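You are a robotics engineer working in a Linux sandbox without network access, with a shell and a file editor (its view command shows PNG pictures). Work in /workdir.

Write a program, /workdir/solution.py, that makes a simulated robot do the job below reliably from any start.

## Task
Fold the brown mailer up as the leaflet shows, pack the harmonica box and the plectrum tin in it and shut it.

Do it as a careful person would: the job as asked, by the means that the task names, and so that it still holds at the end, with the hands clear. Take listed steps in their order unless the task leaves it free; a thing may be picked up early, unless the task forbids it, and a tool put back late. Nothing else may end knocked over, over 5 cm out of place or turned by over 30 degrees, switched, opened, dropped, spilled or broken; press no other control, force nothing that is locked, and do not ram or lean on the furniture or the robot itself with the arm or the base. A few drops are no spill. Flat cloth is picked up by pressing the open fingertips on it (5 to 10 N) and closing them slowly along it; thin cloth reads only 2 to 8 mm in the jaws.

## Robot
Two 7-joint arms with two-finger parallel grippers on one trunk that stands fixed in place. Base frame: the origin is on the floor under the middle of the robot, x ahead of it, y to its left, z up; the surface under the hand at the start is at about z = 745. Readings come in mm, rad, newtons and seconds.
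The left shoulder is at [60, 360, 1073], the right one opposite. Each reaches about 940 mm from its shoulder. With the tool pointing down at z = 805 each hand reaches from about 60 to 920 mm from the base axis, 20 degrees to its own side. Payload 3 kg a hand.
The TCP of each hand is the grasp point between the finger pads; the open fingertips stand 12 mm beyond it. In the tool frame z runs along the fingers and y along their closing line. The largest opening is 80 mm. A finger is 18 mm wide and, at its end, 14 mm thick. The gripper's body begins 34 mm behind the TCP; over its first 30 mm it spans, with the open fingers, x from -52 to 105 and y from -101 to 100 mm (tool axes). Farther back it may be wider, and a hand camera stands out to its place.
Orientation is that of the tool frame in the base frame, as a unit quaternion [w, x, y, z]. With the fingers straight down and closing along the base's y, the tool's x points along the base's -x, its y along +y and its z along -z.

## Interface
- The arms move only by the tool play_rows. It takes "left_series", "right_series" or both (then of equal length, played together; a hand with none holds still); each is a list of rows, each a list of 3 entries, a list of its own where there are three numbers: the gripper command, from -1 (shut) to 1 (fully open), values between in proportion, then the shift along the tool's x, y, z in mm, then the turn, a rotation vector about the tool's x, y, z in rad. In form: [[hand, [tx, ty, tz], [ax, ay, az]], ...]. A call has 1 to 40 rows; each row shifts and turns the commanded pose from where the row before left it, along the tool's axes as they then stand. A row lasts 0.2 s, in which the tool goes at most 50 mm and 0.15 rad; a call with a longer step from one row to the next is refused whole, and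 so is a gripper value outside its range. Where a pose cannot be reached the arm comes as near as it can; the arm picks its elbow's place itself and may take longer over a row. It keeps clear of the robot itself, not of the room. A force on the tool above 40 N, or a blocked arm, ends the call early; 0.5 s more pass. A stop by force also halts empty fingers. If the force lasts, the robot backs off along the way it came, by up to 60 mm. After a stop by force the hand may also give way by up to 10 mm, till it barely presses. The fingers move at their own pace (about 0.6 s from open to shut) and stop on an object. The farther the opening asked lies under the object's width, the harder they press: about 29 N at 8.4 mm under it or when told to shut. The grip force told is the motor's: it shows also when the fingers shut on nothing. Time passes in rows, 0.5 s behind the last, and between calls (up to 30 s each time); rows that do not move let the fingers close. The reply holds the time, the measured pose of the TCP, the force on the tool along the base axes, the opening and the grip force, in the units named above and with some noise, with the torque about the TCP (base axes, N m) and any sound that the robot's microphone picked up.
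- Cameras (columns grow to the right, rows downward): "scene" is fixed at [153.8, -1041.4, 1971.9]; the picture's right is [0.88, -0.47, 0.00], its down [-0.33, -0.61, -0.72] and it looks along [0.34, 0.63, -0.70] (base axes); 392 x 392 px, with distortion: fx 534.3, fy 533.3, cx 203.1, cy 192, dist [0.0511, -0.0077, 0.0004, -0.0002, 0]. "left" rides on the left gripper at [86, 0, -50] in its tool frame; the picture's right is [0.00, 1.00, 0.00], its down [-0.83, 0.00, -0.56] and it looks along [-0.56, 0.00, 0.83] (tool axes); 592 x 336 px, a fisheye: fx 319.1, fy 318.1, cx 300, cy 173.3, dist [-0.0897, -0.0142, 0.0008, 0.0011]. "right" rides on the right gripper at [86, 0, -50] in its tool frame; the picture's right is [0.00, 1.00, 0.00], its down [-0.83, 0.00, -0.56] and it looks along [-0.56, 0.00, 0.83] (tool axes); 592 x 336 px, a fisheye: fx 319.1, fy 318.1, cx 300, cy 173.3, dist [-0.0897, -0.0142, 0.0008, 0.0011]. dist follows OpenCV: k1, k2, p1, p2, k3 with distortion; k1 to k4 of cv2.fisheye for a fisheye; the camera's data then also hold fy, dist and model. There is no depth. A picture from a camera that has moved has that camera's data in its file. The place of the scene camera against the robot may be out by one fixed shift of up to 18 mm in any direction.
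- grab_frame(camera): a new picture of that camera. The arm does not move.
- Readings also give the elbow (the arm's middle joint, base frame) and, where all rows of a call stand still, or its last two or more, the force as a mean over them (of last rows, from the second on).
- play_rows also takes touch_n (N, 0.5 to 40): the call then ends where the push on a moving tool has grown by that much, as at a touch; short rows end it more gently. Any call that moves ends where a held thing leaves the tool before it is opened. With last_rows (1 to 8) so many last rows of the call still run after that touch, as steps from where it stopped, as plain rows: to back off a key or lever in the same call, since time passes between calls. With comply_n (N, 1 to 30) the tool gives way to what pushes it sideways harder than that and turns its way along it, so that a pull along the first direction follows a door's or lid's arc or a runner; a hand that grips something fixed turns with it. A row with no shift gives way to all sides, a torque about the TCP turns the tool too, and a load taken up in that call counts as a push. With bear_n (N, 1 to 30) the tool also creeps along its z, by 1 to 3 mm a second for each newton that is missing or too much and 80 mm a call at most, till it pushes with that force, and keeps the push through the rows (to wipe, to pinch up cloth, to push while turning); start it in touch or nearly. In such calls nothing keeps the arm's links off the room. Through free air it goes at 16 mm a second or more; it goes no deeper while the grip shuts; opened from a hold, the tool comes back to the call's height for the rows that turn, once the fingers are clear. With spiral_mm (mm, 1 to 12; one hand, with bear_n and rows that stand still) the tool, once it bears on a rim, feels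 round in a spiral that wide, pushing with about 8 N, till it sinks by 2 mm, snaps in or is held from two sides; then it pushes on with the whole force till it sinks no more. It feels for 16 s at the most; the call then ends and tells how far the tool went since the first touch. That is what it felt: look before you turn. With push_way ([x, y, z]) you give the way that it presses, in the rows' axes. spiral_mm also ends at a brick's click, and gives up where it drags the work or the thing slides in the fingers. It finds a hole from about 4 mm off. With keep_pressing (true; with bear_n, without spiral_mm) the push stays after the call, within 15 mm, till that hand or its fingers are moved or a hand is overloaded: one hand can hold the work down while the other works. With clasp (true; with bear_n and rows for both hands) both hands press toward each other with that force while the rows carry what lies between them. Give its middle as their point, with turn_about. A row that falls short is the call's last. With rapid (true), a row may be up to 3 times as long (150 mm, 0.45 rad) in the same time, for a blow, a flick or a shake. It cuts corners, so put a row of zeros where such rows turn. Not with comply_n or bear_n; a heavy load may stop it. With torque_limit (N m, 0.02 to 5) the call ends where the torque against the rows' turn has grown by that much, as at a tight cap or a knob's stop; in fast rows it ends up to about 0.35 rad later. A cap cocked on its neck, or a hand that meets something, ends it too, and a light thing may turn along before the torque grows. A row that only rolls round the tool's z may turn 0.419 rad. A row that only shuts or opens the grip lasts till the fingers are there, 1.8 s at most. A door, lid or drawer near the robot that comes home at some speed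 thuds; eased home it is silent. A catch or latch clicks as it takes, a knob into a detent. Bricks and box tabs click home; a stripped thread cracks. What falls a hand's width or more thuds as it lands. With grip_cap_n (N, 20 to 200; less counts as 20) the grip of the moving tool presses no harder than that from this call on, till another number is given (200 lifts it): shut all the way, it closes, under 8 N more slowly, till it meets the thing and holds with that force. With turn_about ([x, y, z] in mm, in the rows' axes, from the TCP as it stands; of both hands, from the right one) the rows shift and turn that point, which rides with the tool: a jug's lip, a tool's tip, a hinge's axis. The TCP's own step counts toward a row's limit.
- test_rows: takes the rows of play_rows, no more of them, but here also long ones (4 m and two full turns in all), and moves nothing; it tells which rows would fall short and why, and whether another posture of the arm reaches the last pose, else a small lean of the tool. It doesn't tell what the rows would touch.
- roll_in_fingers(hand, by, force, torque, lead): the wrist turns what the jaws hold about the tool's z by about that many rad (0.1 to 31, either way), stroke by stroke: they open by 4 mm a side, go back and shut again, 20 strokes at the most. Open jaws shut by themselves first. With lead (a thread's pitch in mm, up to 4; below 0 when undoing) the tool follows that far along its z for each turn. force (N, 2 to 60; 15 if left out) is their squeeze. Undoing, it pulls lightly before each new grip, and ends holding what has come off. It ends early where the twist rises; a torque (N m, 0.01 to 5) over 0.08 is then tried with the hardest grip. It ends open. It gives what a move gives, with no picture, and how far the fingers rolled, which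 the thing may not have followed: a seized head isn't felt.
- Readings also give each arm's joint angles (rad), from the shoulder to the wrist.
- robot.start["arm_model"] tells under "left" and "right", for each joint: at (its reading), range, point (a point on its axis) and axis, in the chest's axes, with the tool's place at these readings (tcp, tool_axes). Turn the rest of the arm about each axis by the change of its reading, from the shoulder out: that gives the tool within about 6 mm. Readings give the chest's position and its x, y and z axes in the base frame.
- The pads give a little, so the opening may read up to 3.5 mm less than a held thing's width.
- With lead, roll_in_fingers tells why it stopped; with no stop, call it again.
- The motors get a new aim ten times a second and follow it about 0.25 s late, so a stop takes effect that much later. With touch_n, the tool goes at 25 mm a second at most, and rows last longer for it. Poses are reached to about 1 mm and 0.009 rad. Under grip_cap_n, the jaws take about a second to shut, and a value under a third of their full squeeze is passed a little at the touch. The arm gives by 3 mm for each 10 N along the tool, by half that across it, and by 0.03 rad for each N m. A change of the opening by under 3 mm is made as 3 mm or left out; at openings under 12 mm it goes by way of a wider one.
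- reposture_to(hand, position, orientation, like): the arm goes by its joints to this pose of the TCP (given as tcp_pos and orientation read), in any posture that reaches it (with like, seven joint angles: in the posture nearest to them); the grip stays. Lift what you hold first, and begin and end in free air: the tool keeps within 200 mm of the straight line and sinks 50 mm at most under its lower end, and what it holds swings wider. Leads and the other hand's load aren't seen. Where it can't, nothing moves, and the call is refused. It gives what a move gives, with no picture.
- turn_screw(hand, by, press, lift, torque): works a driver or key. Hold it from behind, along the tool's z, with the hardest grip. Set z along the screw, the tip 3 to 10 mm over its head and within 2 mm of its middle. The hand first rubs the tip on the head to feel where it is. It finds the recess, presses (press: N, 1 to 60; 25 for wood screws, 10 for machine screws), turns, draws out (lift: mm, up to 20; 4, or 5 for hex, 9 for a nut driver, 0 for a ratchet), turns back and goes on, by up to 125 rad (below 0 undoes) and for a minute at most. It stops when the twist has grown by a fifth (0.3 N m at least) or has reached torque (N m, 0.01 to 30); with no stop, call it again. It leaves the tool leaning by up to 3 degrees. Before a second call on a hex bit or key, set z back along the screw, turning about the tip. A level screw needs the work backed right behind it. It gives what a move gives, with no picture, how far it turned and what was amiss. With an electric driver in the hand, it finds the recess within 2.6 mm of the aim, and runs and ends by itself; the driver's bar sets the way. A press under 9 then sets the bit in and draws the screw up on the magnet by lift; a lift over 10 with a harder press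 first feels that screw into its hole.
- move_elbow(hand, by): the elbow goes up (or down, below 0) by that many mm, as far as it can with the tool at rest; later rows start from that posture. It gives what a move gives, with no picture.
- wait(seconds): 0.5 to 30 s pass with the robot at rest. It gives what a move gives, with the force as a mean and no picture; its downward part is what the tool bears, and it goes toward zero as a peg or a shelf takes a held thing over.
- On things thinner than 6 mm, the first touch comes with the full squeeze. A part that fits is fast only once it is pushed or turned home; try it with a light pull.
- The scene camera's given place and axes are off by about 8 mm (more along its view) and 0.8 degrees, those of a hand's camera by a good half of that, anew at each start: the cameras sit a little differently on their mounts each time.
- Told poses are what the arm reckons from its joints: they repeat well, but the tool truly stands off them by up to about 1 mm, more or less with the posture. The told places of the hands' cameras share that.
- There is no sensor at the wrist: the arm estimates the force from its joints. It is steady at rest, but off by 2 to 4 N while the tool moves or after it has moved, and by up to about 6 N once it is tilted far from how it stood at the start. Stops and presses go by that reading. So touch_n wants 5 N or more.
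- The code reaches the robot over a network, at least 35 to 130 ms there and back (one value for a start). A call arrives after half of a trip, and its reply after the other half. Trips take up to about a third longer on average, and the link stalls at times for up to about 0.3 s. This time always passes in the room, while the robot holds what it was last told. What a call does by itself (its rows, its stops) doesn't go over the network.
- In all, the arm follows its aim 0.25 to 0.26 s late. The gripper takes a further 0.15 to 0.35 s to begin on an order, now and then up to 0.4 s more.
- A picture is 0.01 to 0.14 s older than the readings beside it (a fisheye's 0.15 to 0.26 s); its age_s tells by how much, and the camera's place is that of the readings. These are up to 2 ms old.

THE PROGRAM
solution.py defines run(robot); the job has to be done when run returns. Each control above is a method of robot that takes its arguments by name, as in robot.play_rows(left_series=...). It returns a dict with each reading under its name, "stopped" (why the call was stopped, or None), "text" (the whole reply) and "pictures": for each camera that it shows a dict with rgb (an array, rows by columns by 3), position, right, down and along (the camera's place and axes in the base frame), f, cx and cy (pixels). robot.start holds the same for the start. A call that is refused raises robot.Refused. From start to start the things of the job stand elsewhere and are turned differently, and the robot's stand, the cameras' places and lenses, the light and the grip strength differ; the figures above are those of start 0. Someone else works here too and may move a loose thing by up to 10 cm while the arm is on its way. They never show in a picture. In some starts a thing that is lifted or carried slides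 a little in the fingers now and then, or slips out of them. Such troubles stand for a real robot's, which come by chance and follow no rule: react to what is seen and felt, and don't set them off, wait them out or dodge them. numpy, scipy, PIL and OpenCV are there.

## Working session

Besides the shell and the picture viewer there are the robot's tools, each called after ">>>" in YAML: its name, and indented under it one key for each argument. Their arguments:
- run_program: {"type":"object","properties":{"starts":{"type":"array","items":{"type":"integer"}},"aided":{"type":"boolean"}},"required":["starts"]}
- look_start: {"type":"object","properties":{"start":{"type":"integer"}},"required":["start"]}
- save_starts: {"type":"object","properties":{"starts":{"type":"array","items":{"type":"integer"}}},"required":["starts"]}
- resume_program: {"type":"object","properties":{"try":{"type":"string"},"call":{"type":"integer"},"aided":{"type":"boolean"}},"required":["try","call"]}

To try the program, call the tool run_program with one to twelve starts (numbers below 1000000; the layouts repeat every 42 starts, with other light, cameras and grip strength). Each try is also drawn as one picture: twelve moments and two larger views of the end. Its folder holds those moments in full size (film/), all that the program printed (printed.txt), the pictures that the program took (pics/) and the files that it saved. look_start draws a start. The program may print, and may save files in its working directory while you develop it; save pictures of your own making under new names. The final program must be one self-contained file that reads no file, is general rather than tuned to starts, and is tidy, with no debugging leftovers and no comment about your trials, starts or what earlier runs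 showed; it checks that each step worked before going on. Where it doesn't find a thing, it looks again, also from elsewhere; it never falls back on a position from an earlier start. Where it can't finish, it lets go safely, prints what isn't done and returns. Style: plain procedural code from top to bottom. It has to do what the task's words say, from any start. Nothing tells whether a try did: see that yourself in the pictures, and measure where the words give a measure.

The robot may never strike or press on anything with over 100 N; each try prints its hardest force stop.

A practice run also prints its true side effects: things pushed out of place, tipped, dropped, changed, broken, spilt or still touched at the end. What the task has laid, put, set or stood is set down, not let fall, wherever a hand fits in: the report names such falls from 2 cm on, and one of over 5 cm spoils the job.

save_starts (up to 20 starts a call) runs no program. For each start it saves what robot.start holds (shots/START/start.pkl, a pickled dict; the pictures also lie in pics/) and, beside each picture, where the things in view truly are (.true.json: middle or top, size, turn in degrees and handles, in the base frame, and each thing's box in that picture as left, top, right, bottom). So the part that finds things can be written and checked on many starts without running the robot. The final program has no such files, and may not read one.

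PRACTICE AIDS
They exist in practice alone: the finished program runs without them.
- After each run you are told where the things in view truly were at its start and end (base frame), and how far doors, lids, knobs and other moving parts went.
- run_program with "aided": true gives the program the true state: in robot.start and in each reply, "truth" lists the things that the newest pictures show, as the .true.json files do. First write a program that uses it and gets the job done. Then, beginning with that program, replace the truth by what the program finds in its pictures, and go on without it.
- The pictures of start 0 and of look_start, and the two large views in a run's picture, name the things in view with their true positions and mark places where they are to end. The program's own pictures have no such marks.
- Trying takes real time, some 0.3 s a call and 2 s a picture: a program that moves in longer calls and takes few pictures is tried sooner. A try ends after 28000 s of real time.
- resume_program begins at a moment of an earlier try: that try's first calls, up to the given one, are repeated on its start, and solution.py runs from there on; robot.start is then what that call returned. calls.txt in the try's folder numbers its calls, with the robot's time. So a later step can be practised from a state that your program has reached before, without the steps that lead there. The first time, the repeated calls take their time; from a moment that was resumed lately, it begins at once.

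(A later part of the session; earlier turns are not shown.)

>>> run_program:
  starts: [476936,621901,400499,104944,166687,708752,579643,231223,474968,213398,677147,584562]

```text
start 476936: the program ran to its end; ended at 767 s after 349 calls; force stops 0; side effects: none; picture: runs/084_start476936/film.png
truly, at the start (base frame, mm): brown mailer middle [427.0, 162.0, 746.0], turned -104.0 degrees; harmonica box middle [588.0, 331.0, 756.0], turned 180.0 degrees; brown mailer inside top [431.0, 161.0, 748.0], turned -104.0 degrees; plectrum tin middle [655.0, -123.0, 754.0], turned -106.0 degrees; brown mailer left inner wall middle [471.0, 346.0, 746.0], turned to 0.0 degrees (shut 90.0, open 0.0); brown mailer left wall top middle [463.0, 313.0, 746.0], turned to 0.0 degrees (shut 90.0, open 0.0); brown mailer left outer wall middle [455.0, 279.0, 746.0], turned to -0.0 degrees (shut 90.0, open 0.0); brown mailer left back ear middle [537.0, 249.0, 746.0], turned to 0.0 degrees (shut 90.0, open 0.0); brown mailer left front ear middle [368.0, 289.0, 746.0], turned to -0.0 degrees (shut 90.0, open 0.0); brown mailer right lid wing middle [573.0, 24.0, 746.0], turned to 0.0 degrees (shut 90.0, open 0.0); brown mailer left lid wing middle [620.0, 219.0, 746.0], turned to 0.0 degrees (shut 90.0, open 0.0); brown mailer right back ear middle [485.0, 35.0, 746.0], turned to 0.0 degrees (shut 90.0, open 0.0); brown mailer back wall middle [512.0, 141.0, 746.0], turned to -0.0 degrees (shut 90.0, open 0.0); brown mailer front wall middle [341.0, 182.0, 746.0], turned to 0.0 degrees (shut 90.0, open 0.0); brown mailer lid middle [596.0, 121.0, 746.0], turned to -0.0 degrees (shut 90.0, open 0.0); brown mailer tuck flap middle [677.0, 102.0, 746.0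], turned to -0.0 degrees (shut 90.0, open 0.0)
truly, at the end (base frame, mm): brown mailer left wall top middle [464.0, 130.0, 810.0], turned to 88.8 degrees (shut 90.0, open 0.0); brown mailer right wall top middle [461.0, -41.0, 810.0], turned to 87.9 degrees (shut 90.0, open 0.0); brown mailer left lid wing middle [464.0, 120.0, 786.0], turned to 94.3 degrees (shut 90.0, open 0.0); brown mailer left outer wall middle [464.0, 133.0, 778.0], turned to 89.6 degrees (shut 90.0, open 0.0); brown mailer right lid wing middle [461.0, -31.0, 786.0], turned to 94.1 degrees (shut 90.0, open 0.0); brown mailer right outer wall middle [461.0, -44.0, 778.0], turned to 89.6 degrees (shut 90.0, open 0.0); brown mailer left inner wall middle [464.0, 126.0, 779.0], turned to 90.6 degrees (shut 90.0, open 0.0); brown mailer right inner wall middle [461.0, -37.0, 779.0], turned to 91.4 degrees (shut 90.0, open 0.0); brown mailer lid middle [463.0, 45.0, 809.0], turned to 89.3 degrees (shut 90.0, open 0.0); brown mailer tuck flap middle [408.0, 45.0, 781.0], turned to 90.3 degrees (shut 90.0, open 0.0); brown mailer front wall middle [405.0, 45.0, 778.0], turned to 89.3 degrees (shut 90.0, open 0.0); brown mailer back wall middle [518.0, 44.0, 778.0], turned to 91.1 degrees (shut 90.0, open 0.0); reel nut middle [390.0, -355.0, 752.0], turned -90.0 degrees; reel table middle [465.0, -370.0, 752.0], turned -90.0 degrees; empty reel middle [590.0, -402.0, 750.0], turned -90.0 degrees; roller cap middle [410.0, -450.0, 751.0], turned -90.0 degrees
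truly, parts that move: brown mailer left inner wall turns from 90 (shut) to 0 (open) degrees: 0 at the start, -0.6 to 107 on the way, 90.6 at the end; brown mailer left wall top turns from 90 (shut) to 0 (open) degrees: 0 at the start, -0.8 to 99 on the way, 88.8 at the end; brown mailer left outer wall turns from 90 (shut) to 0 (open) degrees: -0 at the start, -3 to 90.5 on the way, 89.6 at the end; brown mailer left back ear turns from 90 (shut) to 0 (open) degrees: 0 at the start, -0.8 to 171.9 on the way, 89.5 at the end; brown mailer left front ear turns from 90 (shut) to 0 (open) degrees: -0 at the start, -0 to 154.1 on the way, 89.5 at the end; brown mailer right lid wing turns from 90 (shut) to 0 (open) degrees: 0 at the start, 0 to 172 on the way, 94.1 at the end; brown mailer left lid wing turns from 90 (shut) to 0 (open) degrees: 0 at the start, -0.5 to 172 on the way, 94.3 at the end; brown mailer right back ear turns from 90 (shut) to 0 (open) degrees: 0 at the start, -0.9 to 170.2 on the way, 89.5 at the end
The mailer is folded, packed and shut.

start 621901: the program ran to its end; ended at 700 s after 307 calls; force stops 0; side effects: none; picture: runs/084_start621901/film.png
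truly, at the start (base frame, mm): brown mailer middle [567.0, 53.0, 746.0], turned -96.0 degrees; harmonica box middle [701.0, 358.0, 756.0], turned -2.0 degrees; brown mailer inside top [571.0, 53.0, 748.0], turned -96.0 degrees; plectrum tin middle [694.0, -192.0, 754.0], turned -58.0 degrees; brown mailer left inner wall middle [586.0, 242.0, 746.0], turned to 0.0 degrees (shut 90.0, open 0.0); brown mailer right inner wall middle [549.0, -135.0, 746.0], turned to 0.0 degrees (shut 90.0, open 0.0); brown mailer left wall top middle [582.0, 208.0, 746.0], turned to 0.0 degrees (shut 90.0, open 0.0); brown mailer right wall top middle [552.0, -101.0, 746.0], turned to 0.0 degrees (shut 90.0, open 0.0); brown mailer left outer wall middle [579.0, 173.0, 746.0], turned to -0.0 degrees (shut 90.0, open 0.0); brown mailer left front ear middle [492.0, 171.0, 746.0], turned to -0.0 degrees (shut 90.0, open 0.0); brown mailer right outer wall middle [556.0, -66.0, 746.0], turned to -0.0 degrees (shut 90.0, open 0.0); reel table middle [565.0, -370.0, 752.0], turned -90.0 degrees; reel nut middle [490.0, -355.0, 752.0], turned -90.0 degrees; brown mailer right back ear middle [643.0, -64.0, 746.0], turned to 0.0 degrees (shut 90.0, open 0.0); brown mailer left back ear middle [664.0, 155.0, 746.0], turned to 0.0 degrees (shut 90.0, open 0.0); brown mailer right front ear middle [470.0, -48.0, 746.0], turned to -0.0 degrees (shut 90.0, open 0.0)
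truly, at the end (base frame, mm): brown mailer left wall top middle [478.0, 129.0, 810.0], turned to 88.8 degrees (shut 90.0, open 0.0); brown mailer right wall top middle [484.0, -41.0, 810.0], turned to 87.6 degrees (shut 90.0, open 0.0); brown mailer left lid wing middle [479.0, 119.0, 786.0], turned to 95.0 degrees (shut 90.0, open 0.0); brown mailer left outer wall middle [478.0, 133.0, 778.0], turned to 89.6 degrees (shut 90.0, open 0.0); brown mailer left inner wall middle [479.0, 125.0, 779.0], turned to 90.6 degrees (shut 90.0, open 0.0); brown mailer right lid wing middle [484.0, -31.0, 786.0], turned to 95.1 degrees (shut 90.0, open 0.0); brown mailer right outer wall middle [484.0, -44.0, 778.0], turned to 89.6 degrees (shut 90.0, open 0.0); brown mailer right inner wall middle [484.0, -37.0, 779.0], turned to 91.8 degrees (shut 90.0, open 0.0); brown mailer lid middle [482.0, 44.0, 809.0], turned to 89.5 degrees (shut 90.0, open 0.0); brown mailer tuck flap middle [427.0, 42.0, 780.0], turned to 90.1 degrees (shut 90.0, open 0.0); brown mailer front wall middle [424.0, 42.0, 778.0], turned to 89.2 degrees (shut 90.0, open 0.0); brown mailer back wall middle [537.0, 46.0, 778.0], turned to 91.1 degrees (shut 90.0, open 0.0); reel nut middle [490.0, -355.0, 752.0], turned -90.0 degrees; reel table middle [565.0, -370.0, 752.0], turned -90.0 degrees; playback head middle [440.0, -435.0, 765.0], turned -90.0 degrees; roller cap middle [510.0, -450.0, 751.0], turned -90.0 degrees
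truly, parts that move: brown mailer left inner wall turns from 90 (shut) to 0 (open) degrees: 0 at the start, -0.8 to 110.8 on the way, 90.6 at the end; brown mailer right inner wall turns from 90 (shut) to 0 (open) degrees: 0 at the start, -0.7 to 114.4 on the way, 91.8 at the end; brown mailer left wall top turns from 90 (shut) to 0 (open) degrees: 0 at the start, -1.1 to 99.1 on the way, 88.8 at the end; brown mailer right wall top turns from 90 (shut) to 0 (open) degrees: 0 at the start, -0.9 to 91.4 on the way, 87.6 at the end; brown mailer left outer wall turns from 90 (shut) to 0 (open) degrees: -0 at the start, -3.3 to 90.5 on the way, 89.6 at the end; brown mailer left front ear turns from 90 (shut) to 0 (open) degrees: -0 at the start, -0 to 155.3 on the way, 89.5 at the end; brown mailer right outer wall turns from 90 (shut) to 0 (open) degrees: -0 at the start, -3.1 to 90.5 on the way, 89.6 at the end; brown mailer right back ear turns from 90 (shut) to 0 (open) degrees: 0 at the start, -0.6 to 170.8 on the way, 89.5 at the end
The mailer is folded, packed and shut.

start 400499: the program ran to its end; ended at 712 s after 320 calls; force stops 0; side effects: none; picture: runs/084_start400499/film.png
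truly, at the start (base frame, mm): brown mailer middle [591.0, -112.0, 746.0], turned -89.0 degrees; harmonica box middle [718.0, 130.0, 756.0], turned -139.0 degrees; brown mailer inside top [595.0, -112.0, 748.0], turned -89.0 degrees; plectrum tin middle [797.0, -330.0, 754.0], turned -89.0 degrees; brown mailer left inner wall middle [589.0, 78.0, 746.0], turned to 0.0 degrees (shut 90.0, open 0.0); brown mailer left wall top middle [589.0, 43.0, 746.0], turned to 0.0 degrees (shut 90.0, open 0.0); brown mailer left front ear middle [503.0, -2.0, 746.0], turned to -0.0 degrees (shut 90.0, open 0.0); brown mailer left outer wall middle [590.0, 8.0, 746.0], turned to -0.0 degrees (shut 90.0, open 0.0); brown mailer left back ear middle [676.0, -1.0, 746.0], turned to 0.0 degrees (shut 90.0, open 0.0); brown mailer right inner wall middle [593.0, -301.0, 746.0], turned to 0.0 degrees (shut 90.0, open 0.0); brown mailer front wall middle [503.0, -112.0, 746.0], turned to 0.0 degrees (shut 90.0, open 0.0); brown mailer right wall top middle [592.0, -266.0, 746.0], turned to 0.0 degrees (shut 90.0, open 0.0); reel nut middle [540.0, -505.0, 752.0], turned -90.0 degrees; brown mailer right outer wall middle [592.0, -232.0, 746.0], turned to -0.0 degrees (shut 90.0, open 0.0); reel table middle [615.0, -520.0, 752.0], turned -90.0 degrees; brown mailer right front ear middle [505.0, -222.0, 746.0], turned to -0.0 degrees (shut 90.0, open 0.0)
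truly, at the end (base frame, mm): brown mailer left wall top middle [524.0, 58.0, 810.0], turned to 88.6 degrees (shut 90.0, open 0.0); brown mailer right wall top middle [527.0, -113.0, 810.0], turned to 87.7 degrees (shut 90.0, open 0.0); brown mailer left lid wing middle [524.0, 48.0, 785.0], turned to 94.4 degrees (shut 90.0, open 0.0); brown mailer left outer wall middle [524.0, 61.0, 778.0], turned to 89.6 degrees (shut 90.0, open 0.0); brown mailer right lid wing middle [527.0, -103.0, 785.0], turned to 94.2 degrees (shut 90.0, open 0.0); brown mailer right outer wall middle [527.0, -116.0, 778.0], turned to 89.6 degrees (shut 90.0, open 0.0); brown mailer left inner wall middle [524.0, 54.0, 779.0], turned to 90.8 degrees (shut 90.0, open 0.0); brown mailer right inner wall middle [527.0, -109.0, 779.0], turned to 91.7 degrees (shut 90.0, open 0.0); brown mailer lid middle [526.0, -28.0, 808.0], turned to 90.2 degrees (shut 90.0, open 0.0); brown mailer tuck flap middle [472.0, -29.0, 779.0], turned to 89.4 degrees (shut 90.0, open 0.0); brown mailer front wall middle [469.0, -29.0, 778.0], turned to 89.2 degrees (shut 90.0, open 0.0); brown mailer back wall middle [581.0, -26.0, 778.0], turned to 91.1 degrees (shut 90.0, open 0.0); reel nut middle [540.0, -505.0, 752.0], turned -90.0 degrees; reel table middle [615.0, -520.0, 752.0], turned -90.0 degrees; playback head middle [490.0, -585.0, 765.0], turned -90.0 degrees
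truly, parts that move: brown mailer left inner wall turns from 90 (shut) to 0 (open) degrees: 0 at the start, -0.7 to 108.9 on the way, 90.8 at the end; brown mailer left wall top turns from 90 (shut) to 0 (open) degrees: 0 at the start, -0.9 to 99.2 on the way, 88.6 at the end; brown mailer left front ear turns from 90 (shut) to 0 (open) degrees: -0 at the start, -0 to 153.8 on the way, 89.5 at the end; brown mailer left outer wall turns from 90 (shut) to 0 (open) degrees: -0 at the start, -3 to 90.5 on the way, 89.6 at the end; brown mailer left back ear turns from 90 (shut) to 0 (open) degrees: 0 at the start, -0.7 to 172 on the way, 89.5 at the end; brown mailer right inner wall turns from 90 (shut) to 0 (open) degrees: 0 at the start, -1.1 to 112.2 on the way, 91.7 at the end; brown mailer front wall turns from 90 (shut) to 0 (open) degrees: 0 at the start, -6.5 to 122.5 on the way, 89.2 at the end; brown mailer right wall top turns from 90 (shut) to 0 (open) degrees: 0 at the start, -1.3 to 92.2 on the way, 87.7 at the end
The mailer is folded, packed and shut.

start 104944: the program ran to its end; ended at 830 s after 381 calls; force stops 0; side effects: none; picture: runs/084_start104944/film.png
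truly, at the start (base frame, mm): brown mailer middle [600.0, -9.0, 746.0], turned 50.0 degrees; harmonica box middle [674.0, 246.0, 756.0], turned -134.0 degrees; brown mailer inside top [597.0, -6.0, 748.0], turned 50.0 degrees; plectrum tin middle [785.0, -327.0, 754.0], turned 77.0 degrees; brown mailer right lid wing middle [531.0, 180.0, 746.0], turned to 0.0 degrees (shut 90.0, open 0.0); brown mailer right back ear middle [604.0, 131.0, 746.0], turned to 0.0 degrees (shut 90.0, open 0.0); brown mailer right inner wall middle [722.0, 136.0, 746.0], turned to 0.0 degrees (shut 90.0, open 0.0); brown mailer right wall top middle [699.0, 110.0, 746.0], turned to 0.0 degrees (shut 90.0, open 0.0); brown mailer left inner wall middle [478.0, -154.0, 746.0], turned to 0.0 degrees (shut 90.0, open 0.0); brown mailer right outer wall middle [677.0, 83.0, 746.0], turned to -0.0 degrees (shut 90.0, open 0.0); brown mailer lid middle [466.0, 103.0, 746.0], turned to -0.0 degrees (shut 90.0, open 0.0); brown mailer left wall top middle [500.0, -127.0, 746.0], turned to 0.0 degrees (shut 90.0, open 0.0); brown mailer tuck flap middle [403.0, 157.0, 746.0], turned to -0.0 degrees (shut 90.0, open 0.0); brown mailer back wall middle [532.0, 48.0, 746.0], turned to -0.0 degrees (shut 90.0, open 0.0); brown mailer left outer wall middle [522.0, -101.0, 746.0], turned to -0.0 degrees (shut 90.0, open 0.0); brown mailer left front ear middle [595.0, -149.0, 746.0], turned to -0.0 degrees (shut 90.0, open 0.0)
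truly, at the end (base frame, mm): brown mailer right wall top middle [489.0, -112.0, 810.0], turned to 88.2 degrees (shut 90.0, open 0.0); brown mailer left wall top middle [482.0, 58.0, 810.0], turned to 88.5 degrees (shut 90.0, open 0.0); brown mailer right lid wing middle [489.0, -102.0, 785.0], turned to 93.8 degrees (shut 90.0, open 0.0); brown mailer right outer wall middle [489.0, -115.0, 778.0], turned to 89.6 degrees (shut 90.0, open 0.0); brown mailer left lid wing middle [483.0, 49.0, 786.0], turned to 93.5 degrees (shut 90.0, open 0.0); brown mailer right inner wall middle [489.0, -108.0, 779.0], turned to 91.2 degrees (shut 90.0, open 0.0); brown mailer left outer wall middle [482.0, 61.0, 778.0], turned to 89.6 degrees (shut 90.0, open 0.0); brown mailer left inner wall middle [483.0, 54.0, 779.0], turned to 90.8 degrees (shut 90.0, open 0.0); brown mailer lid middle [486.0, -27.0, 809.0], turned to 89.6 degrees (shut 90.0, open 0.0); brown mailer tuck flap middle [432.0, -29.0, 780.0], turned to 90.0 degrees (shut 90.0, open 0.0); brown mailer front wall middle [429.0, -29.0, 778.0], turned to 89.2 degrees (shut 90.0, open 0.0); brown mailer back wall middle [542.0, -25.0, 778.0], turned to 91.1 degrees (shut 90.0, open 0.0); reel nut middle [490.0, -455.0, 752.0], turned -90.0 degrees; reel table middle [565.0, -470.0, 752.0], turned -90.0 degrees; guide roller middle [575.0, -550.0, 754.0], turned -90.0 degrees; empty reel middle [690.0, -502.0, 750.0], turned -90.0 degrees
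truly, parts that move: brown mailer right lid wing turns from 90 (shut) to 0 (open) degrees: 0 at the start, 0 to 172 on the way, 93.8 at the end; brown mailer right back ear turns from 90 (shut) to 0 (open) degrees: 0 at the start, -0.7 to 172 on the way, 89.5 at the end; brown mailer right inner wall turns from 90 (shut) to 0 (open) degrees: 0 at the start, -1.3 to 112 on the way, 91.2 at the end; brown mailer right wall top turns from 90 (shut) to 0 (open) degrees: 0 at the start, -1.4 to 95.6 on the way, 88.2 at the end; brown mailer left inner wall turns from 90 (shut) to 0 (open) degrees: 0 at the start, -0.6 to 110.3 on the way, 90.8 at the end; brown mailer right outer wall turns from 90 (shut) to 0 (open) degrees: -0 at the start, -3.1 to 90.5 on the way, 89.6 at the end; brown mailer lid turns from 90 (shut) to 0 (open) degrees: -0 at the start, -104.6 to 89.7 on the way, 89.6 at the end; brown mailer left wall top turns from 90 (shut) to 0 (open) degrees: 0 at the start, -0.8 to 99.1 on the way, 88.5 at the end
The mailer is folded, packed and shut.

start 166687: the program ran to its end; ended at 687 s after 308 calls; force stops 1, the hardest at 40 N; side effects: none; picture: runs/084_start166687/film.png
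truly, at the start (base frame, mm): brown mailer middle [569.0, 24.0, 746.0], turned -93.0 degrees; harmonica box middle [795.0, 267.0, 756.0], turned 55.0 degrees; brown mailer inside top [573.0, 23.0, 748.0], turned -93.0 degrees; plectrum tin middle [705.0, -243.0, 754.0], turned -91.0 degrees; screw middle [490.0, -645.0, 759.0], turned -90.0 degrees; head cover middle [555.0, -760.0, 762.0], turned -90.0 degrees; cross screwdriver middle [488.0, -810.0, 760.0], turned -90.0 degrees; screw middle [490.0, -605.0, 759.0], turned -90.0 degrees; record head middle [490.0, -565.0, 765.0], turned -90.0 degrees; brown mailer left inner wall middle [578.0, 213.0, 746.0], turned to 0.0 degrees (shut 90.0, open 0.0); head holder middle [490.0, -565.0, 752.0], turned -90.0 degrees; brown mailer left wall top middle [576.0, 178.0, 746.0], turned to 0.0 degrees (shut 90.0, open 0.0); erase head middle [490.0, -525.0, 765.0], turned -90.0 degrees; capstan sleeve middle [555.0, -880.0, 755.0], turned -90.0 degrees; brown mailer left outer wall middle [575.0, 143.0, 746.0], turned to -0.0 degrees (shut 90.0, open 0.0); brown mailer left back ear middle [661.0, 129.0, 746.0], turned to 0.0 degrees (shut 90.0, open 0.0)
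truly, at the end (base frame, mm): brown mailer left wall top middle [521.0, 83.0, 810.0], turned to 88.1 degrees (shut 90.0, open 0.0); brown mailer right wall top middle [534.0, -87.0, 810.0], turned to 87.6 degrees (shut 90.0, open 0.0); brown mailer left lid wing middle [522.0, 74.0, 786.0], turned to 92.6 degrees (shut 90.0, open 0.0); brown mailer left outer wall middle [521.0, 86.0, 778.0], turned to 89.6 degrees (shut 90.0, open 0.0); brown mailer right lid wing middle [533.0, -78.0, 786.0], turned to 93.0 degrees (shut 90.0, open 0.0); brown mailer left inner wall middle [522.0, 79.0, 779.0], turned to 91.2 degrees (shut 90.0, open 0.0); brown mailer right outer wall middle [534.0, -91.0, 778.0], turned to 89.6 degrees (shut 90.0, open 0.0); brown mailer right inner wall middle [533.0, -83.0, 779.0], turned to 91.7 degrees (shut 90.0, open 0.0); brown mailer lid middle [528.0, -2.0, 809.0], turned to 89.6 degrees (shut 90.0, open 0.0); brown mailer tuck flap middle [474.0, -6.0, 780.0], turned to 90.1 degrees (shut 90.0, open 0.0); brown mailer front wall middle [471.0, -6.0, 778.0], turned to 89.1 degrees (shut 90.0, open 0.0); brown mailer back wall middle [583.0, 2.0, 778.0], turned to 91.2 degrees (shut 90.0, open 0.0); reel nut middle [540.0, -405.0, 752.0], turned -90.0 degrees; reel table middle [615.0, -420.0, 752.0], turned -90.0 degrees; playback head middle [490.0, -485.0, 765.0], turned -90.0 degrees; roller cap middle [560.0, -500.0, 751.0], turned -90.0 degrees
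truly, parts that move: brown mailer left inner wall turns from 90 (shut) to 0 (open) degrees: 0 at the start, -0.7 to 110.8 on the way, 91.2 at the end; brown mailer left wall top turns from 90 (shut) to 0 (open) degrees: 0 at the start, -1 to 99.1 on the way, 88.1 at the end; brown mailer left outer wall turns from 90 (shut) to 0 (open) degrees: -0 at the start, -3.3 to 90.5 on the way, 89.6 at the end; brown mailer left back ear turns from 90 (shut) to 0 (open) degrees: 0 at the start, -0.7 to 172 on the way, 89.5 at the end; brown mailer left front ear turns from 90 (shut) to 0 (open) degrees: -0 at the start, -0 to 155.4 on the way, 89.5 at the end; brown mailer right front ear turns from 90 (shut) to 0 (open) degrees: -0 at the start, -0 to 151.6 on the way, 89.5 at the end; brown mailer right inner wall turns from 90 (shut) to 0 (open) degrees: 0 at the start, -0.6 to 112.7 on the way, 91.7 at the end; brown mailer right wall top turns from 90 (shut) to 0 (open) degrees: 0 at the start, -0.8 to 91.7 on the way, 87.6 at the end
The mailer is folded, packed and shut.

start 708752: the program ran to its end; ended at 774 s after 354 calls; force stops 0; side effects: none; picture: runs/084_start708752/film.png
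truly, at the start (base frame, mm): brown mailer middle [567.0, -18.0, 746.0], turned -81.0 degrees; harmonica box middle [798.0, 248.0, 756.0], turned 63.0 degrees; brown mailer inside top [571.0, -17.0, 748.0], turned -81.0 degrees; plectrum tin middle [887.0, -199.0, 754.0], turned 26.0 degrees; brown mailer right front ear middle [498.0, -140.0, 746.0], turned to -0.0 degrees (shut 90.0, open 0.0); brown mailer right inner wall middle [596.0, -205.0, 746.0], turned to 0.0 degrees (shut 90.0, open 0.0); brown mailer right wall top middle [591.0, -171.0, 746.0], turned to 0.0 degrees (shut 90.0, open 0.0); brown mailer right outer wall middle [585.0, -136.0, 746.0], turned to -0.0 degrees (shut 90.0, open 0.0); reel nut middle [540.0, -405.0, 752.0], turned -90.0 degrees; brown mailer front wall middle [480.0, -31.0, 746.0], turned to 0.0 degrees (shut 90.0, open 0.0); brown mailer right back ear middle [669.0, -113.0, 746.0], turned to 0.0 degrees (shut 90.0, open 0.0); reel table middle [615.0, -420.0, 752.0], turned -90.0 degrees; playback head middle [490.0, -485.0, 765.0], turned -90.0 degrees; brown mailer back wall middle [654.0, -4.0, 746.0], turned to -0.0 degrees (shut 90.0, open 0.0); roller cap middle [560.0, -500.0, 751.0], turned -90.0 degrees; erase head middle [490.0, -525.0, 765.0], turned -90.0 degrees
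truly, at the end (base frame, mm): brown mailer left wall top middle [520.0, 97.0, 810.0], turned to 88.6 degrees (shut 90.0, open 0.0); brown mailer right wall top middle [535.0, -72.0, 810.0], turned to 87.9 degrees (shut 90.0, open 0.0); brown mailer left lid wing middle [521.0, 88.0, 786.0], turned to 94.1 degrees (shut 90.0, open 0.0); brown mailer left outer wall middle [519.0, 101.0, 778.0], turned to 89.6 degrees (shut 90.0, open 0.0); brown mailer right lid wing middle [534.0, -63.0, 786.0], turned to 93.8 degrees (shut 90.0, open 0.0); brown mailer right outer wall middle [535.0, -76.0, 778.0], turned to 89.6 degrees (shut 90.0, open 0.0); brown mailer left inner wall middle [520.0, 94.0, 779.0], turned to 90.7 degrees (shut 90.0, open 0.0); brown mailer right inner wall middle [535.0, -69.0, 779.0], turned to 91.5 degrees (shut 90.0, open 0.0); brown mailer lid middle [528.0, 13.0, 809.0], turned to 89.0 degrees (shut 90.0, open 0.0); brown mailer tuck flap middle [474.0, 8.0, 781.0], turned to 90.6 degrees (shut 90.0, open 0.0); brown mailer front wall middle [471.0, 7.0, 778.0], turned to 89.3 degrees (shut 90.0, open 0.0); brown mailer back wall middle [583.0, 17.0, 778.0], turned to 91.0 degrees (shut 90.0, open 0.0); reel nut middle [540.0, -405.0, 752.0], turned -90.0 degrees; reel table middle [615.0, -420.0, 752.0], turned -90.0 degrees; roller cap middle [560.0, -500.0, 751.0], turned -90.0 degrees; guide roller middle [625.0, -500.0, 754.0], turned -90.0 degrees
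truly, parts that move: brown mailer right front ear turns from 90 (shut) to 0 (open) degrees: -0 at the start, -0 to 150.9 on the way, 89.5 at the end; brown mailer right inner wall turns from 90 (shut) to 0 (open) degrees: 0 at the start, -0.7 to 112.2 on the way, 91.5 at the end; brown mailer right wall top turns from 90 (shut) to 0 (open) degrees: 0 at the start, -1 to 92.7 on the way, 87.9 at the end; brown mailer right outer wall turns from 90 (shut) to 0 (open) degrees: -0 at the start, -3 to 90.5 on the way, 89.6 at the end; brown mailer front wall turns from 90 (shut) to 0 (open) degrees: 0 at the start, -7.8 to 122.6 on the way, 89.3 at the end; brown mailer right back ear turns from 90 (shut) to 0 (open) degrees: 0 at the start, -0.7 to 171.7 on the way, 89.5 at the end; brown mailer back wall turns from 90 (shut) to 0 (open) degrees: -0 at the start, -4 to 134.9 on the way, 91 at the end; brown mailer left front ear turns from 90 (shut) to 0 (open) degrees: -0 at the start, -0 to 155.1 on the way, 89.5 at the end
The mailer is folded, packed and shut.

start 579643: the program ran to its end; ended at 697 s after 306 calls; force stops 0; side effects: none; picture: runs/084_start579643/film.png
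truly, at the start (base frame, mm): brown mailer middle [513.0, 23.0, 746.0], turned -100.0 degrees; harmonica box middle [676.0, 212.0, 756.0], turned 70.0 degrees; brown mailer inside top [517.0, 22.0, 748.0], turned -100.0 degrees; plectrum tin middle [613.0, -250.0, 754.0], turned 87.0 degrees; brown mailer left inner wall middle [546.0, 209.0, 746.0], turned to 0.0 degrees (shut 90.0, open 0.0); brown mailer left wall top middle [540.0, 175.0, 746.0], turned to 0.0 degrees (shut 90.0, open 0.0); brown mailer right back ear middle [579.0, -101.0, 746.0], turned to 0.0 degrees (shut 90.0, open 0.0); brown mailer right lid wing middle [667.0, -107.0, 747.0], turned to 0.0 degrees (shut 90.0, open 0.0); brown mailer left outer wall middle [534.0, 141.0, 746.0], turned to -0.0 degrees (shut 90.0, open 0.0); brown mailer right inner wall middle [480.0, -163.0, 747.0], turned to -0.0 degrees (shut 90.0, open 0.0); brown mailer right wall top middle [486.0, -130.0, 746.0], turned to -0.0 degrees (shut 90.0, open 0.0); brown mailer left back ear middle [618.0, 116.0, 746.0], turned to 0.0 degrees (shut 90.0, open 0.0); brown mailer right outer wall middle [492.0, -95.0, 746.0], turned to -0.0 degrees (shut 90.0, open 0.0); brown mailer left front ear middle [447.0, 146.0, 746.0], turned to -0.0 degrees (shut 90.0, open 0.0); brown mailer left lid wing middle [703.0, 91.0, 747.0], turned to 0.0 degrees (shut 90.0, open 0.0); brown mailer lid middle [685.0, -8.0, 747.0], turned to 0.0 degrees (shut 90.0, open 0.0)
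truly, at the end (base frame, mm): brown mailer left wall top middle [491.0, 91.0, 810.0], turned to 89.0 degrees (shut 90.0, open 0.0); brown mailer right wall top middle [494.0, -79.0, 810.0], turned to 87.5 degrees (shut 90.0, open 0.0); brown mailer left lid wing middle [492.0, 82.0, 785.0], turned to 93.4 degrees (shut 90.0, open 0.0); brown mailer left outer wall middle [491.0, 95.0, 778.0], turned to 89.6 degrees (shut 90.0, open 0.0); brown mailer right lid wing middle [494.0, -69.0, 785.0], turned to 94.6 degrees (shut 90.0, open 0.0); brown mailer left inner wall middle [491.0, 88.0, 779.0], turned to 90.3 degrees (shut 90.0, open 0.0); brown mailer right outer wall middle [494.0, -82.0, 778.0], turned to 89.6 degrees (shut 90.0, open 0.0); brown mailer right inner wall middle [494.0, -75.0, 779.0], turned to 91.9 degrees (shut 90.0, open 0.0); brown mailer lid middle [493.0, 6.0, 808.0], turned to 90.2 degrees (shut 90.0, open 0.0); brown mailer tuck flap middle [439.0, 5.0, 779.0], turned to 89.4 degrees (shut 90.0, open 0.0); brown mailer front wall middle [435.0, 5.0, 778.0], turned to 89.2 degrees (shut 90.0, open 0.0); brown mailer back wall middle [548.0, 7.0, 778.0], turned to 90.9 degrees (shut 90.0, open 0.0); reel nut middle [440.0, -455.0, 752.0], turned -90.0 degrees; reel table middle [515.0, -470.0, 752.0], turned -90.0 degrees; empty reel middle [640.0, -502.0, 750.0], turned -90.0 degrees; guide roller middle [525.0, -550.0, 754.0], turned -90.0 degrees
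truly, parts that move: brown mailer left inner wall turns from 90 (shut) to 0 (open) degrees: 0 at the start, -0.5 to 106.7 on the way, 90.3 at the end; brown mailer left wall top turns from 90 (shut) to 0 (open) degrees: 0 at the start, -0.7 to 99.3 on the way, 89 at the end; brown mailer right back ear turns from 90 (shut) to 0 (open) degrees: 0 at the start, -0.5 to 172 on the way, 89.5 at the end; brown mailer right lid wing turns from 90 (shut) to 0 (open) degrees: 0 at the start, 0 to 172 on the way, 94.6 at the end; brown mailer left outer wall turns from 90 (shut) to 0 (open) degrees: -0 at the start, -2.5 to 90.5 on the way, 89.6 at the end; brown mailer right inner wall turns from 90 (shut) to 0 (open) degrees: -0 at the start, -0.7 to 111.7 on the way, 91.9 at the end; brown mailer right wall top turns from 90 (shut) to 0 (open) degrees: -0 at the start, -0.9 to 91 on the way, 87.5 at the end; brown mailer left back ear turns from 90 (shut) to 0 (open) degrees: 0 at the start, -0.5 to 171.9 on the way, 89.5 at the end
The mailer is folded, packed and shut.

start 231223: the program ran to its end; ended at 725 s after 322 calls; force stops 0; side effects: none; picture: runs/084_start231223/film.png
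truly, at the start (base frame, mm): brown mailer middle [510.0, -28.0, 746.0], turned -76.0 degrees; harmonica box middle [726.0, 167.0, 756.0], turned 172.0 degrees; brown mailer inside top [514.0, -27.0, 748.0], turned -76.0 degrees; plectrum tin middle [589.0, -330.0, 754.0], turned 67.0 degrees; brown mailer right inner wall middle [555.0, -212.0, 746.0], turned to 0.0 degrees (shut 90.0, open 0.0); brown mailer right wall top middle [547.0, -179.0, 746.0], turned to 0.0 degrees (shut 90.0, open 0.0); brown mailer right outer wall middle [538.0, -145.0, 746.0], turned to -0.0 degrees (shut 90.0, open 0.0); brown mailer right front ear middle [452.0, -156.0, 746.0], turned to -0.0 degrees (shut 90.0, open 0.0); brown mailer right back ear middle [620.0, -114.0, 746.0], turned to 0.0 degrees (shut 90.0, open 0.0); brown mailer left lid wing middle [655.0, 111.0, 746.0], turned to 0.0 degrees (shut 90.0, open 0.0); brown mailer front wall middle [425.0, -49.0, 746.0], turned to 0.0 degrees (shut 90.0, open 0.0); brown mailer left back ear middle [568.0, 99.0, 746.0], turned to 0.0 degrees (shut 90.0, open 0.0); brown mailer back wall middle [595.0, -7.0, 746.0], turned to -0.0 degrees (shut 90.0, open 0.0); brown mailer right lid wing middle [703.0, -84.0, 746.0], turned to 0.0 degrees (shut 90.0, open 0.0); brown mailer lid middle [679.0, 13.0, 746.0], turned to -0.0 degrees (shut 90.0, open 0.0); brown mailer left inner wall middle [465.0, 155.0, 746.0], turned to 0.0 degrees (shut 90.0, open 0.0)
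truly, at the end (base frame, mm): brown mailer left wall top middle [487.0, 86.0, 810.0], turned to 89.6 degrees (shut 90.0, open 0.0); brown mailer right wall top middle [496.0, -85.0, 810.0], turned to 87.6 degrees (shut 90.0, open 0.0); brown mailer left lid wing middle [488.0, 76.0, 786.0], turned to 93.0 degrees (shut 90.0, open 0.0); brown mailer left outer wall middle [487.0, 89.0, 778.0], turned to 89.6 degrees (shut 90.0, open 0.0); brown mailer right lid wing middle [495.0, -75.0, 786.0], turned to 94.4 degrees (shut 90.0, open 0.0); brown mailer right outer wall middle [496.0, -88.0, 778.0], turned to 89.6 degrees (shut 90.0, open 0.0); brown mailer left inner wall middle [487.0, 82.0, 779.0], turned to 89.8 degrees (shut 90.0, open 0.0); brown mailer right inner wall middle [495.0, -81.0, 779.0], turned to 91.8 degrees (shut 90.0, open 0.0); brown mailer lid middle [492.0, 1.0, 810.0], turned to 89.1 degrees (shut 90.0, open 0.0); brown mailer tuck flap middle [438.0, -2.0, 782.0], turned to 90.5 degrees (shut 90.0, open 0.0); brown mailer front wall middle [435.0, -2.0, 778.0], turned to 89.5 degrees (shut 90.0, open 0.0); brown mailer back wall middle [547.0, 3.0, 778.0], turned to 90.8 degrees (shut 90.0, open 0.0); reel nut middle [440.0, -455.0, 752.0], turned -90.0 degrees; reel table middle [515.0, -470.0, 752.0], turned -90.0 degrees; empty reel middle [640.0, -502.0, 750.0], turned -90.0 degrees; guide roller middle [525.0, -550.0, 754.0], turned -90.0 degrees
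truly, parts that move: brown mailer right inner wall turns from 90 (shut) to 0 (open) degrees: 0 at the start, -0.7 to 113 on the way, 91.8 at the end; brown mailer right wall top turns from 90 (shut) to 0 (open) degrees: 0 at the start, -1 to 91 on the way, 87.6 at the end; brown mailer right outer wall turns from 90 (shut) to 0 (open) degrees: -0 at the start, -3.2 to 90.5 on the way, 89.6 at the end; brown mailer right front ear turns from 90 (shut) to 0 (open) degrees: -0 at the start, -0 to 151.8 on the way, 89.5 at the end; brown mailer right back ear turns from 90 (shut) to 0 (open) degrees: 0 at the start, -0.7 to 171.1 on the way, 89.5 at the end; brown mailer left lid wing turns from 90 (shut) to 0 (open) degrees: 0 at the start, -0.2 to 172 on the way, 93 at the end; brown mailer front wall turns from 90 (shut) to 0 (open) degrees: 0 at the start, -8.1 to 123.7 on the way, 89.5 at the end; brown mailer left back ear turns from 90 (shut) to 0 (open) degrees: 0 at the start, -0.7 to 171.8 on the way, 89.5 at the end
The mailer is folded, packed and shut.

start 474968: the program ran to its end; ended at 743 s after 323 calls; force stops 0; side effects: none; picture: runs/084_start474968/film.png
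truly, at the start (base frame, mm): brown mailer middle [538.0, 157.0, 746.0], turned -78.0 degrees; harmonica box middle [694.0, 395.0, 756.0], turned -131.0 degrees; brown mailer inside top [542.0, 158.0, 748.0], turned -78.0 degrees; plectrum tin middle [705.0, -177.0, 754.0], turned 63.0 degrees; brown mailer right front ear middle [477.0, 31.0, 746.0], turned to -0.0 degrees (shut 90.0, open 0.0); brown mailer left back ear middle [599.0, 283.0, 746.0], turned to 0.0 degrees (shut 90.0, open 0.0); brown mailer left inner wall middle [497.0, 342.0, 746.0], turned to 0.0 degrees (shut 90.0, open 0.0); brown mailer left wall top middle [505.0, 309.0, 746.0], turned to 0.0 degrees (shut 90.0, open 0.0); brown mailer left outer wall middle [512.0, 275.0, 746.0], turned to -0.0 degrees (shut 90.0, open 0.0); brown mailer left lid wing middle [687.0, 293.0, 746.0], turned to 0.0 degrees (shut 90.0, open 0.0); brown mailer right wall top middle [571.0, 6.0, 746.0], turned to 0.0 degrees (shut 90.0, open 0.0); brown mailer right inner wall middle [578.0, -27.0, 746.0], turned to 0.0 degrees (shut 90.0, open 0.0); brown mailer right outer wall middle [563.0, 40.0, 746.0], turned to -0.0 degrees (shut 90.0, open 0.0); brown mailer front wall middle [452.0, 139.0, 746.0], turned to 0.0 degrees (shut 90.0, open 0.0); brown mailer left front ear middle [430.0, 246.0, 746.0], turned to -0.0 degrees (shut 90.0, open 0.0); brown mailer back wall middle [624.0, 176.0, 746.0], turned to -0.0 degrees (shut 90.0, open 0.0)
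truly, at the end (base frame, mm): brown mailer left wall top middle [479.0, 172.0, 810.0], turned to 89.4 degrees (shut 90.0, open 0.0); brown mailer right wall top middle [476.0, 2.0, 810.0], turned to 87.9 degrees (shut 90.0, open 0.0); brown mailer left lid wing middle [479.0, 162.0, 786.0], turned to 93.7 degrees (shut 90.0, open 0.0); brown mailer right lid wing middle [476.0, 11.0, 786.0], turned to 94.0 degrees (shut 90.0, open 0.0); brown mailer left outer wall middle [479.0, 175.0, 778.0], turned to 89.6 degrees (shut 90.0, open 0.0); brown mailer right outer wall middle [476.0, -2.0, 778.0], turned to 89.6 degrees (shut 90.0, open 0.0); brown mailer left inner wall middle [479.0, 168.0, 779.0], turned to 90.0 degrees (shut 90.0, open 0.0); brown mailer right inner wall middle [476.0, 5.0, 779.0], turned to 91.5 degrees (shut 90.0, open 0.0); brown mailer lid middle [478.0, 87.0, 809.0], turned to 89.6 degrees (shut 90.0, open 0.0); brown mailer tuck flap middle [423.0, 88.0, 780.0], turned to 90.1 degrees (shut 90.0, open 0.0); brown mailer front wall middle [421.0, 88.0, 778.0], turned to 89.2 degrees (shut 90.0, open 0.0); brown mailer back wall middle [533.0, 86.0, 778.0], turned to 91.1 degrees (shut 90.0, open 0.0); reel nut middle [490.0, -305.0, 752.0], turned -90.0 degrees; reel table middle [565.0, -320.0, 752.0], turned -90.0 degrees; playback head middle [440.0, -385.0, 765.0], turned -90.0 degrees; roller cap middle [510.0, -400.0, 751.0], turned -90.0 degrees
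truly, parts that move: brown mailer right front ear turns from 90 (shut) to 0 (open) degrees: -0 at the start, -0 to 155.4 on the way, 89.5 at the end; brown mailer left back ear turns from 90 (shut) to 0 (open) degrees: 0 at the start, -0.8 to 171 on the way, 89.5 at the end; brown mailer left inner wall turns from 90 (shut) to 0 (open) degrees: 0 at the start, -0.5 to 103.9 on the way, 90 at the end; brown mailer left wall top turns from 90 (shut) to 0 (open) degrees: 0 at the start, -0.7 to 99 on the way, 89.4 at the end; brown mailer left outer wall turns from 90 (shut) to 0 (open) degrees: -0 at the start, -2.1 to 90.5 on the way, 89.6 at the end; brown mailer left lid wing turns from 90 (shut) to 0 (open) degrees: 0 at the start, -0.3 to 172 on the way, 93.7 at the end; brown mailer right wall top turns from 90 (shut) to 0 (open) degrees: 0 at the start, -1 to 97.4 on the way, 87.9 at the end; brown mailer right inner wall turns from 90 (shut) to 0 (open) degrees: 0 at the start, -0.7 to 106.9 on the way, 91.5 at the end
The mailer is folded, packed and shut.

start 213398: the program ran to its end; ended at 715 s after 322 calls; force stops 0; side effects: none; picture: runs/084_start213398/film.png
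truly, at the start (base frame, mm): brown mailer middle [469.0, 18.0, 746.0], turned -86.0 degrees; harmonica box middle [735.0, 334.0, 756.0], turned -90.0 degrees; brown mailer inside top [473.0, 18.0, 748.0], turned -86.0 degrees; plectrum tin middle [713.0, -220.0, 754.0], turned 74.0 degrees; brown mailer right inner wall middle [481.0, -171.0, 746.0], turned to 0.0 degrees (shut 90.0, open 0.0); brown mailer right wall top middle [479.0, -137.0, 746.0], turned to 0.0 degrees (shut 90.0, open 0.0); brown mailer right outer wall middle [477.0, -102.0, 746.0], turned to -0.0 degrees (shut 90.0, open 0.0); brown mailer right back ear middle [563.0, -87.0, 746.0], turned to 0.0 degrees (shut 90.0, open 0.0); brown mailer left inner wall middle [458.0, 207.0, 746.0], turned to 0.0 degrees (shut 90.0, open 0.0); brown mailer left back ear middle [549.0, 133.0, 746.0], turned to 0.0 degrees (shut 90.0, open 0.0); reel table middle [515.0, -370.0, 752.0], turned -90.0 degrees; brown mailer left lid wing middle [638.0, 129.0, 746.0], turned to 0.0 degrees (shut 90.0, open 0.0); reel nut middle [440.0, -355.0, 752.0], turned -90.0 degrees; brown mailer left wall top middle [460.0, 172.0, 746.0], turned to 0.0 degrees (shut 90.0, open 0.0); brown mailer right lid wing middle [650.0, -71.0, 746.0], turned to 0.0 degrees (shut 90.0, open 0.0); brown mailer right front ear middle [390.0, -97.0, 746.0], turned to -0.0 degrees (shut 90.0, open 0.0)
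truly, at the end (base frame, mm): brown mailer middle [484.0, 55.0, 746.0], turned -88.0 degrees; brown mailer left wall top middle [481.0, 140.0, 810.0], turned to 89.0 degrees (shut 90.0, open 0.0); brown mailer right wall top middle [486.0, -30.0, 810.0], turned to 87.7 degrees (shut 90.0, open 0.0); brown mailer left lid wing middle [482.0, 130.0, 785.0], turned to 95.0 degrees (shut 90.0, open 0.0); brown mailer left outer wall middle [481.0, 143.0, 778.0], turned to 89.6 degrees (shut 90.0, open 0.0); brown mailer right lid wing middle [487.0, -20.0, 785.0], turned to 95.1 degrees (shut 90.0, open 0.0); brown mailer right outer wall middle [487.0, -34.0, 778.0], turned to 89.6 degrees (shut 90.0, open 0.0); brown mailer left inner wall middle [481.0, 136.0, 779.0], turned to 90.4 degrees (shut 90.0, open 0.0); brown mailer right inner wall middle [486.0, -27.0, 779.0], turned to 91.6 degrees (shut 90.0, open 0.0); brown mailer lid middle [484.0, 55.0, 809.0], turned to 90.0 degrees (shut 90.0, open 0.0); brown mailer tuck flap middle [430.0, 53.0, 780.0], turned to 89.6 degrees (shut 90.0, open 0.0); brown mailer front wall middle [427.0, 53.0, 778.0], turned to 89.3 degrees (shut 90.0, open 0.0); brown mailer back wall middle [540.0, 57.0, 778.0], turned to 90.9 degrees (shut 90.0, open 0.0); reel nut middle [440.0, -355.0, 752.0], turned -90.0 degrees; reel table middle [515.0, -370.0, 752.0], turned -90.0 degrees; playback head middle [390.0, -435.0, 765.0], turned -90.0 degrees
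truly, parts that move: brown mailer right inner wall turns from 90 (shut) to 0 (open) degrees: 0 at the start, -1.3 to 110.9 on the way, 91.6 at the end; brown mailer right wall top turns from 90 (shut) to 0 (open) degrees: 0 at the start, -1.5 to 93.6 on the way, 87.7 at the end; brown mailer right outer wall turns from 90 (shut) to 0 (open) degrees: -0 at the start, -3.5 to 90.5 on the way, 89.6 at the end; brown mailer right back ear turns from 90 (shut) to 0 (open) degrees: 0 at the start, -0.7 to 170.7 on the way, 89.5 at the end; brown mailer left inner wall turns from 90 (shut) to 0 (open) degrees: 0 at the start, -1.2 to 104.4 on the way, 90.4 at the end; brown mailer left back ear turns from 90 (shut) to 0 (open) degrees: 0 at the start, -0.7 to 171 on the way, 89.5 at the end; brown mailer left lid wing turns from 90 (shut) to 0 (open) degrees: 0 at the start, -0.4 to 172 on the way, 95 at the end; brown mailer left wall top turns from 90 (shut) to 0 (open) degrees: 0 at the start, -1.5 to 99.3 on the way, 89 at the end
The mailer is folded, packed and shut.

start 677147: the program ran to its end; ended at 666 s after 290 calls; force stops 0; side effects: none; picture: runs/084_start677147/film.png
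truly, at the start (base frame, mm): brown mailer middle [543.0, -5.0, 746.0], turned -96.0 degrees; harmonica box middle [691.0, 245.0, 756.0], turned -40.0 degrees; brown mailer inside top [547.0, -5.0, 748.0], turned -96.0 degrees; plectrum tin middle [688.0, -356.0, 754.0], turned 85.0 degrees; brown mailer right back ear middle [617.0, -124.0, 746.0], turned to 0.0 degrees (shut 90.0, open 0.0); brown mailer right lid wing middle [706.0, -123.0, 746.0], turned to 0.0 degrees (shut 90.0, open 0.0); brown mailer right inner wall middle [522.0, -193.0, 746.0], turned to 0.0 degrees (shut 90.0, open 0.0); brown mailer left front ear middle [468.0, 114.0, 746.0], turned to -0.0 degrees (shut 90.0, open 0.0); brown mailer right wall top middle [526.0, -159.0, 746.0], turned to 0.0 degrees (shut 90.0, open 0.0); brown mailer left wall top middle [559.0, 149.0, 746.0], turned to 0.0 degrees (shut 90.0, open 0.0); brown mailer left outer wall middle [555.0, 114.0, 746.0], turned to -0.0 degrees (shut 90.0, open 0.0); brown mailer left inner wall middle [563.0, 183.0, 746.0], turned to 0.0 degrees (shut 90.0, open 0.0); brown mailer right outer wall middle [530.0, -124.0, 746.0], turned to -0.0 degrees (shut 90.0, open 0.0); brown mailer front wall middle [455.0, 4.0, 746.0], turned to 0.0 degrees (shut 90.0, open 0.0); brown mailer left back ear middle [641.0, 95.0, 746.0], turned to 0.0 degrees (shut 90.0, open 0.0); brown mailer lid middle [716.0, -24.0, 746.0], turned to -0.0 degrees (shut 90.0, open 0.0)
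truly, at the end (base frame, mm): brown mailer left wall top middle [480.0, 76.0, 810.0], turned to 89.4 degrees (shut 90.0, open 0.0); brown mailer right wall top middle [486.0, -95.0, 810.0], turned to 87.9 degrees (shut 90.0, open 0.0); brown mailer left lid wing middle [481.0, 66.0, 785.0], turned to 93.5 degrees (shut 90.0, open 0.0); brown mailer left outer wall middle [479.0, 79.0, 778.0], turned to 89.6 degrees (shut 90.0, open 0.0); brown mailer right lid wing middle [486.0, -85.0, 785.0], turned to 94.3 degrees (shut 90.0, open 0.0); brown mailer right outer wall middle [486.0, -98.0, 778.0], turned to 89.6 degrees (shut 90.0, open 0.0); brown mailer left inner wall middle [480.0, 72.0, 779.0], turned to 90.0 degrees (shut 90.0, open 0.0); brown mailer right inner wall middle [486.0, -91.0, 779.0], turned to 91.4 degrees (shut 90.0, open 0.0); brown mailer lid middle [483.0, -9.0, 808.0], turned to 90.2 degrees (shut 90.0, open 0.0); brown mailer tuck flap middle [429.0, -11.0, 779.0], turned to 89.4 degrees (shut 90.0, open 0.0); brown mailer front wall middle [426.0, -12.0, 778.0], turned to 89.2 degrees (shut 90.0, open 0.0); brown mailer back wall middle [539.0, -7.0, 778.0], turned to 91.0 degrees (shut 90.0, open 0.0); reel nut middle [490.0, -455.0, 752.0], turned -90.0 degrees; reel table middle [565.0, -470.0, 752.0], turned -90.0 degrees; roller cap middle [510.0, -550.0, 751.0], turned -90.0 degrees; guide roller middle [575.0, -550.0, 754.0], turned -90.0 degrees
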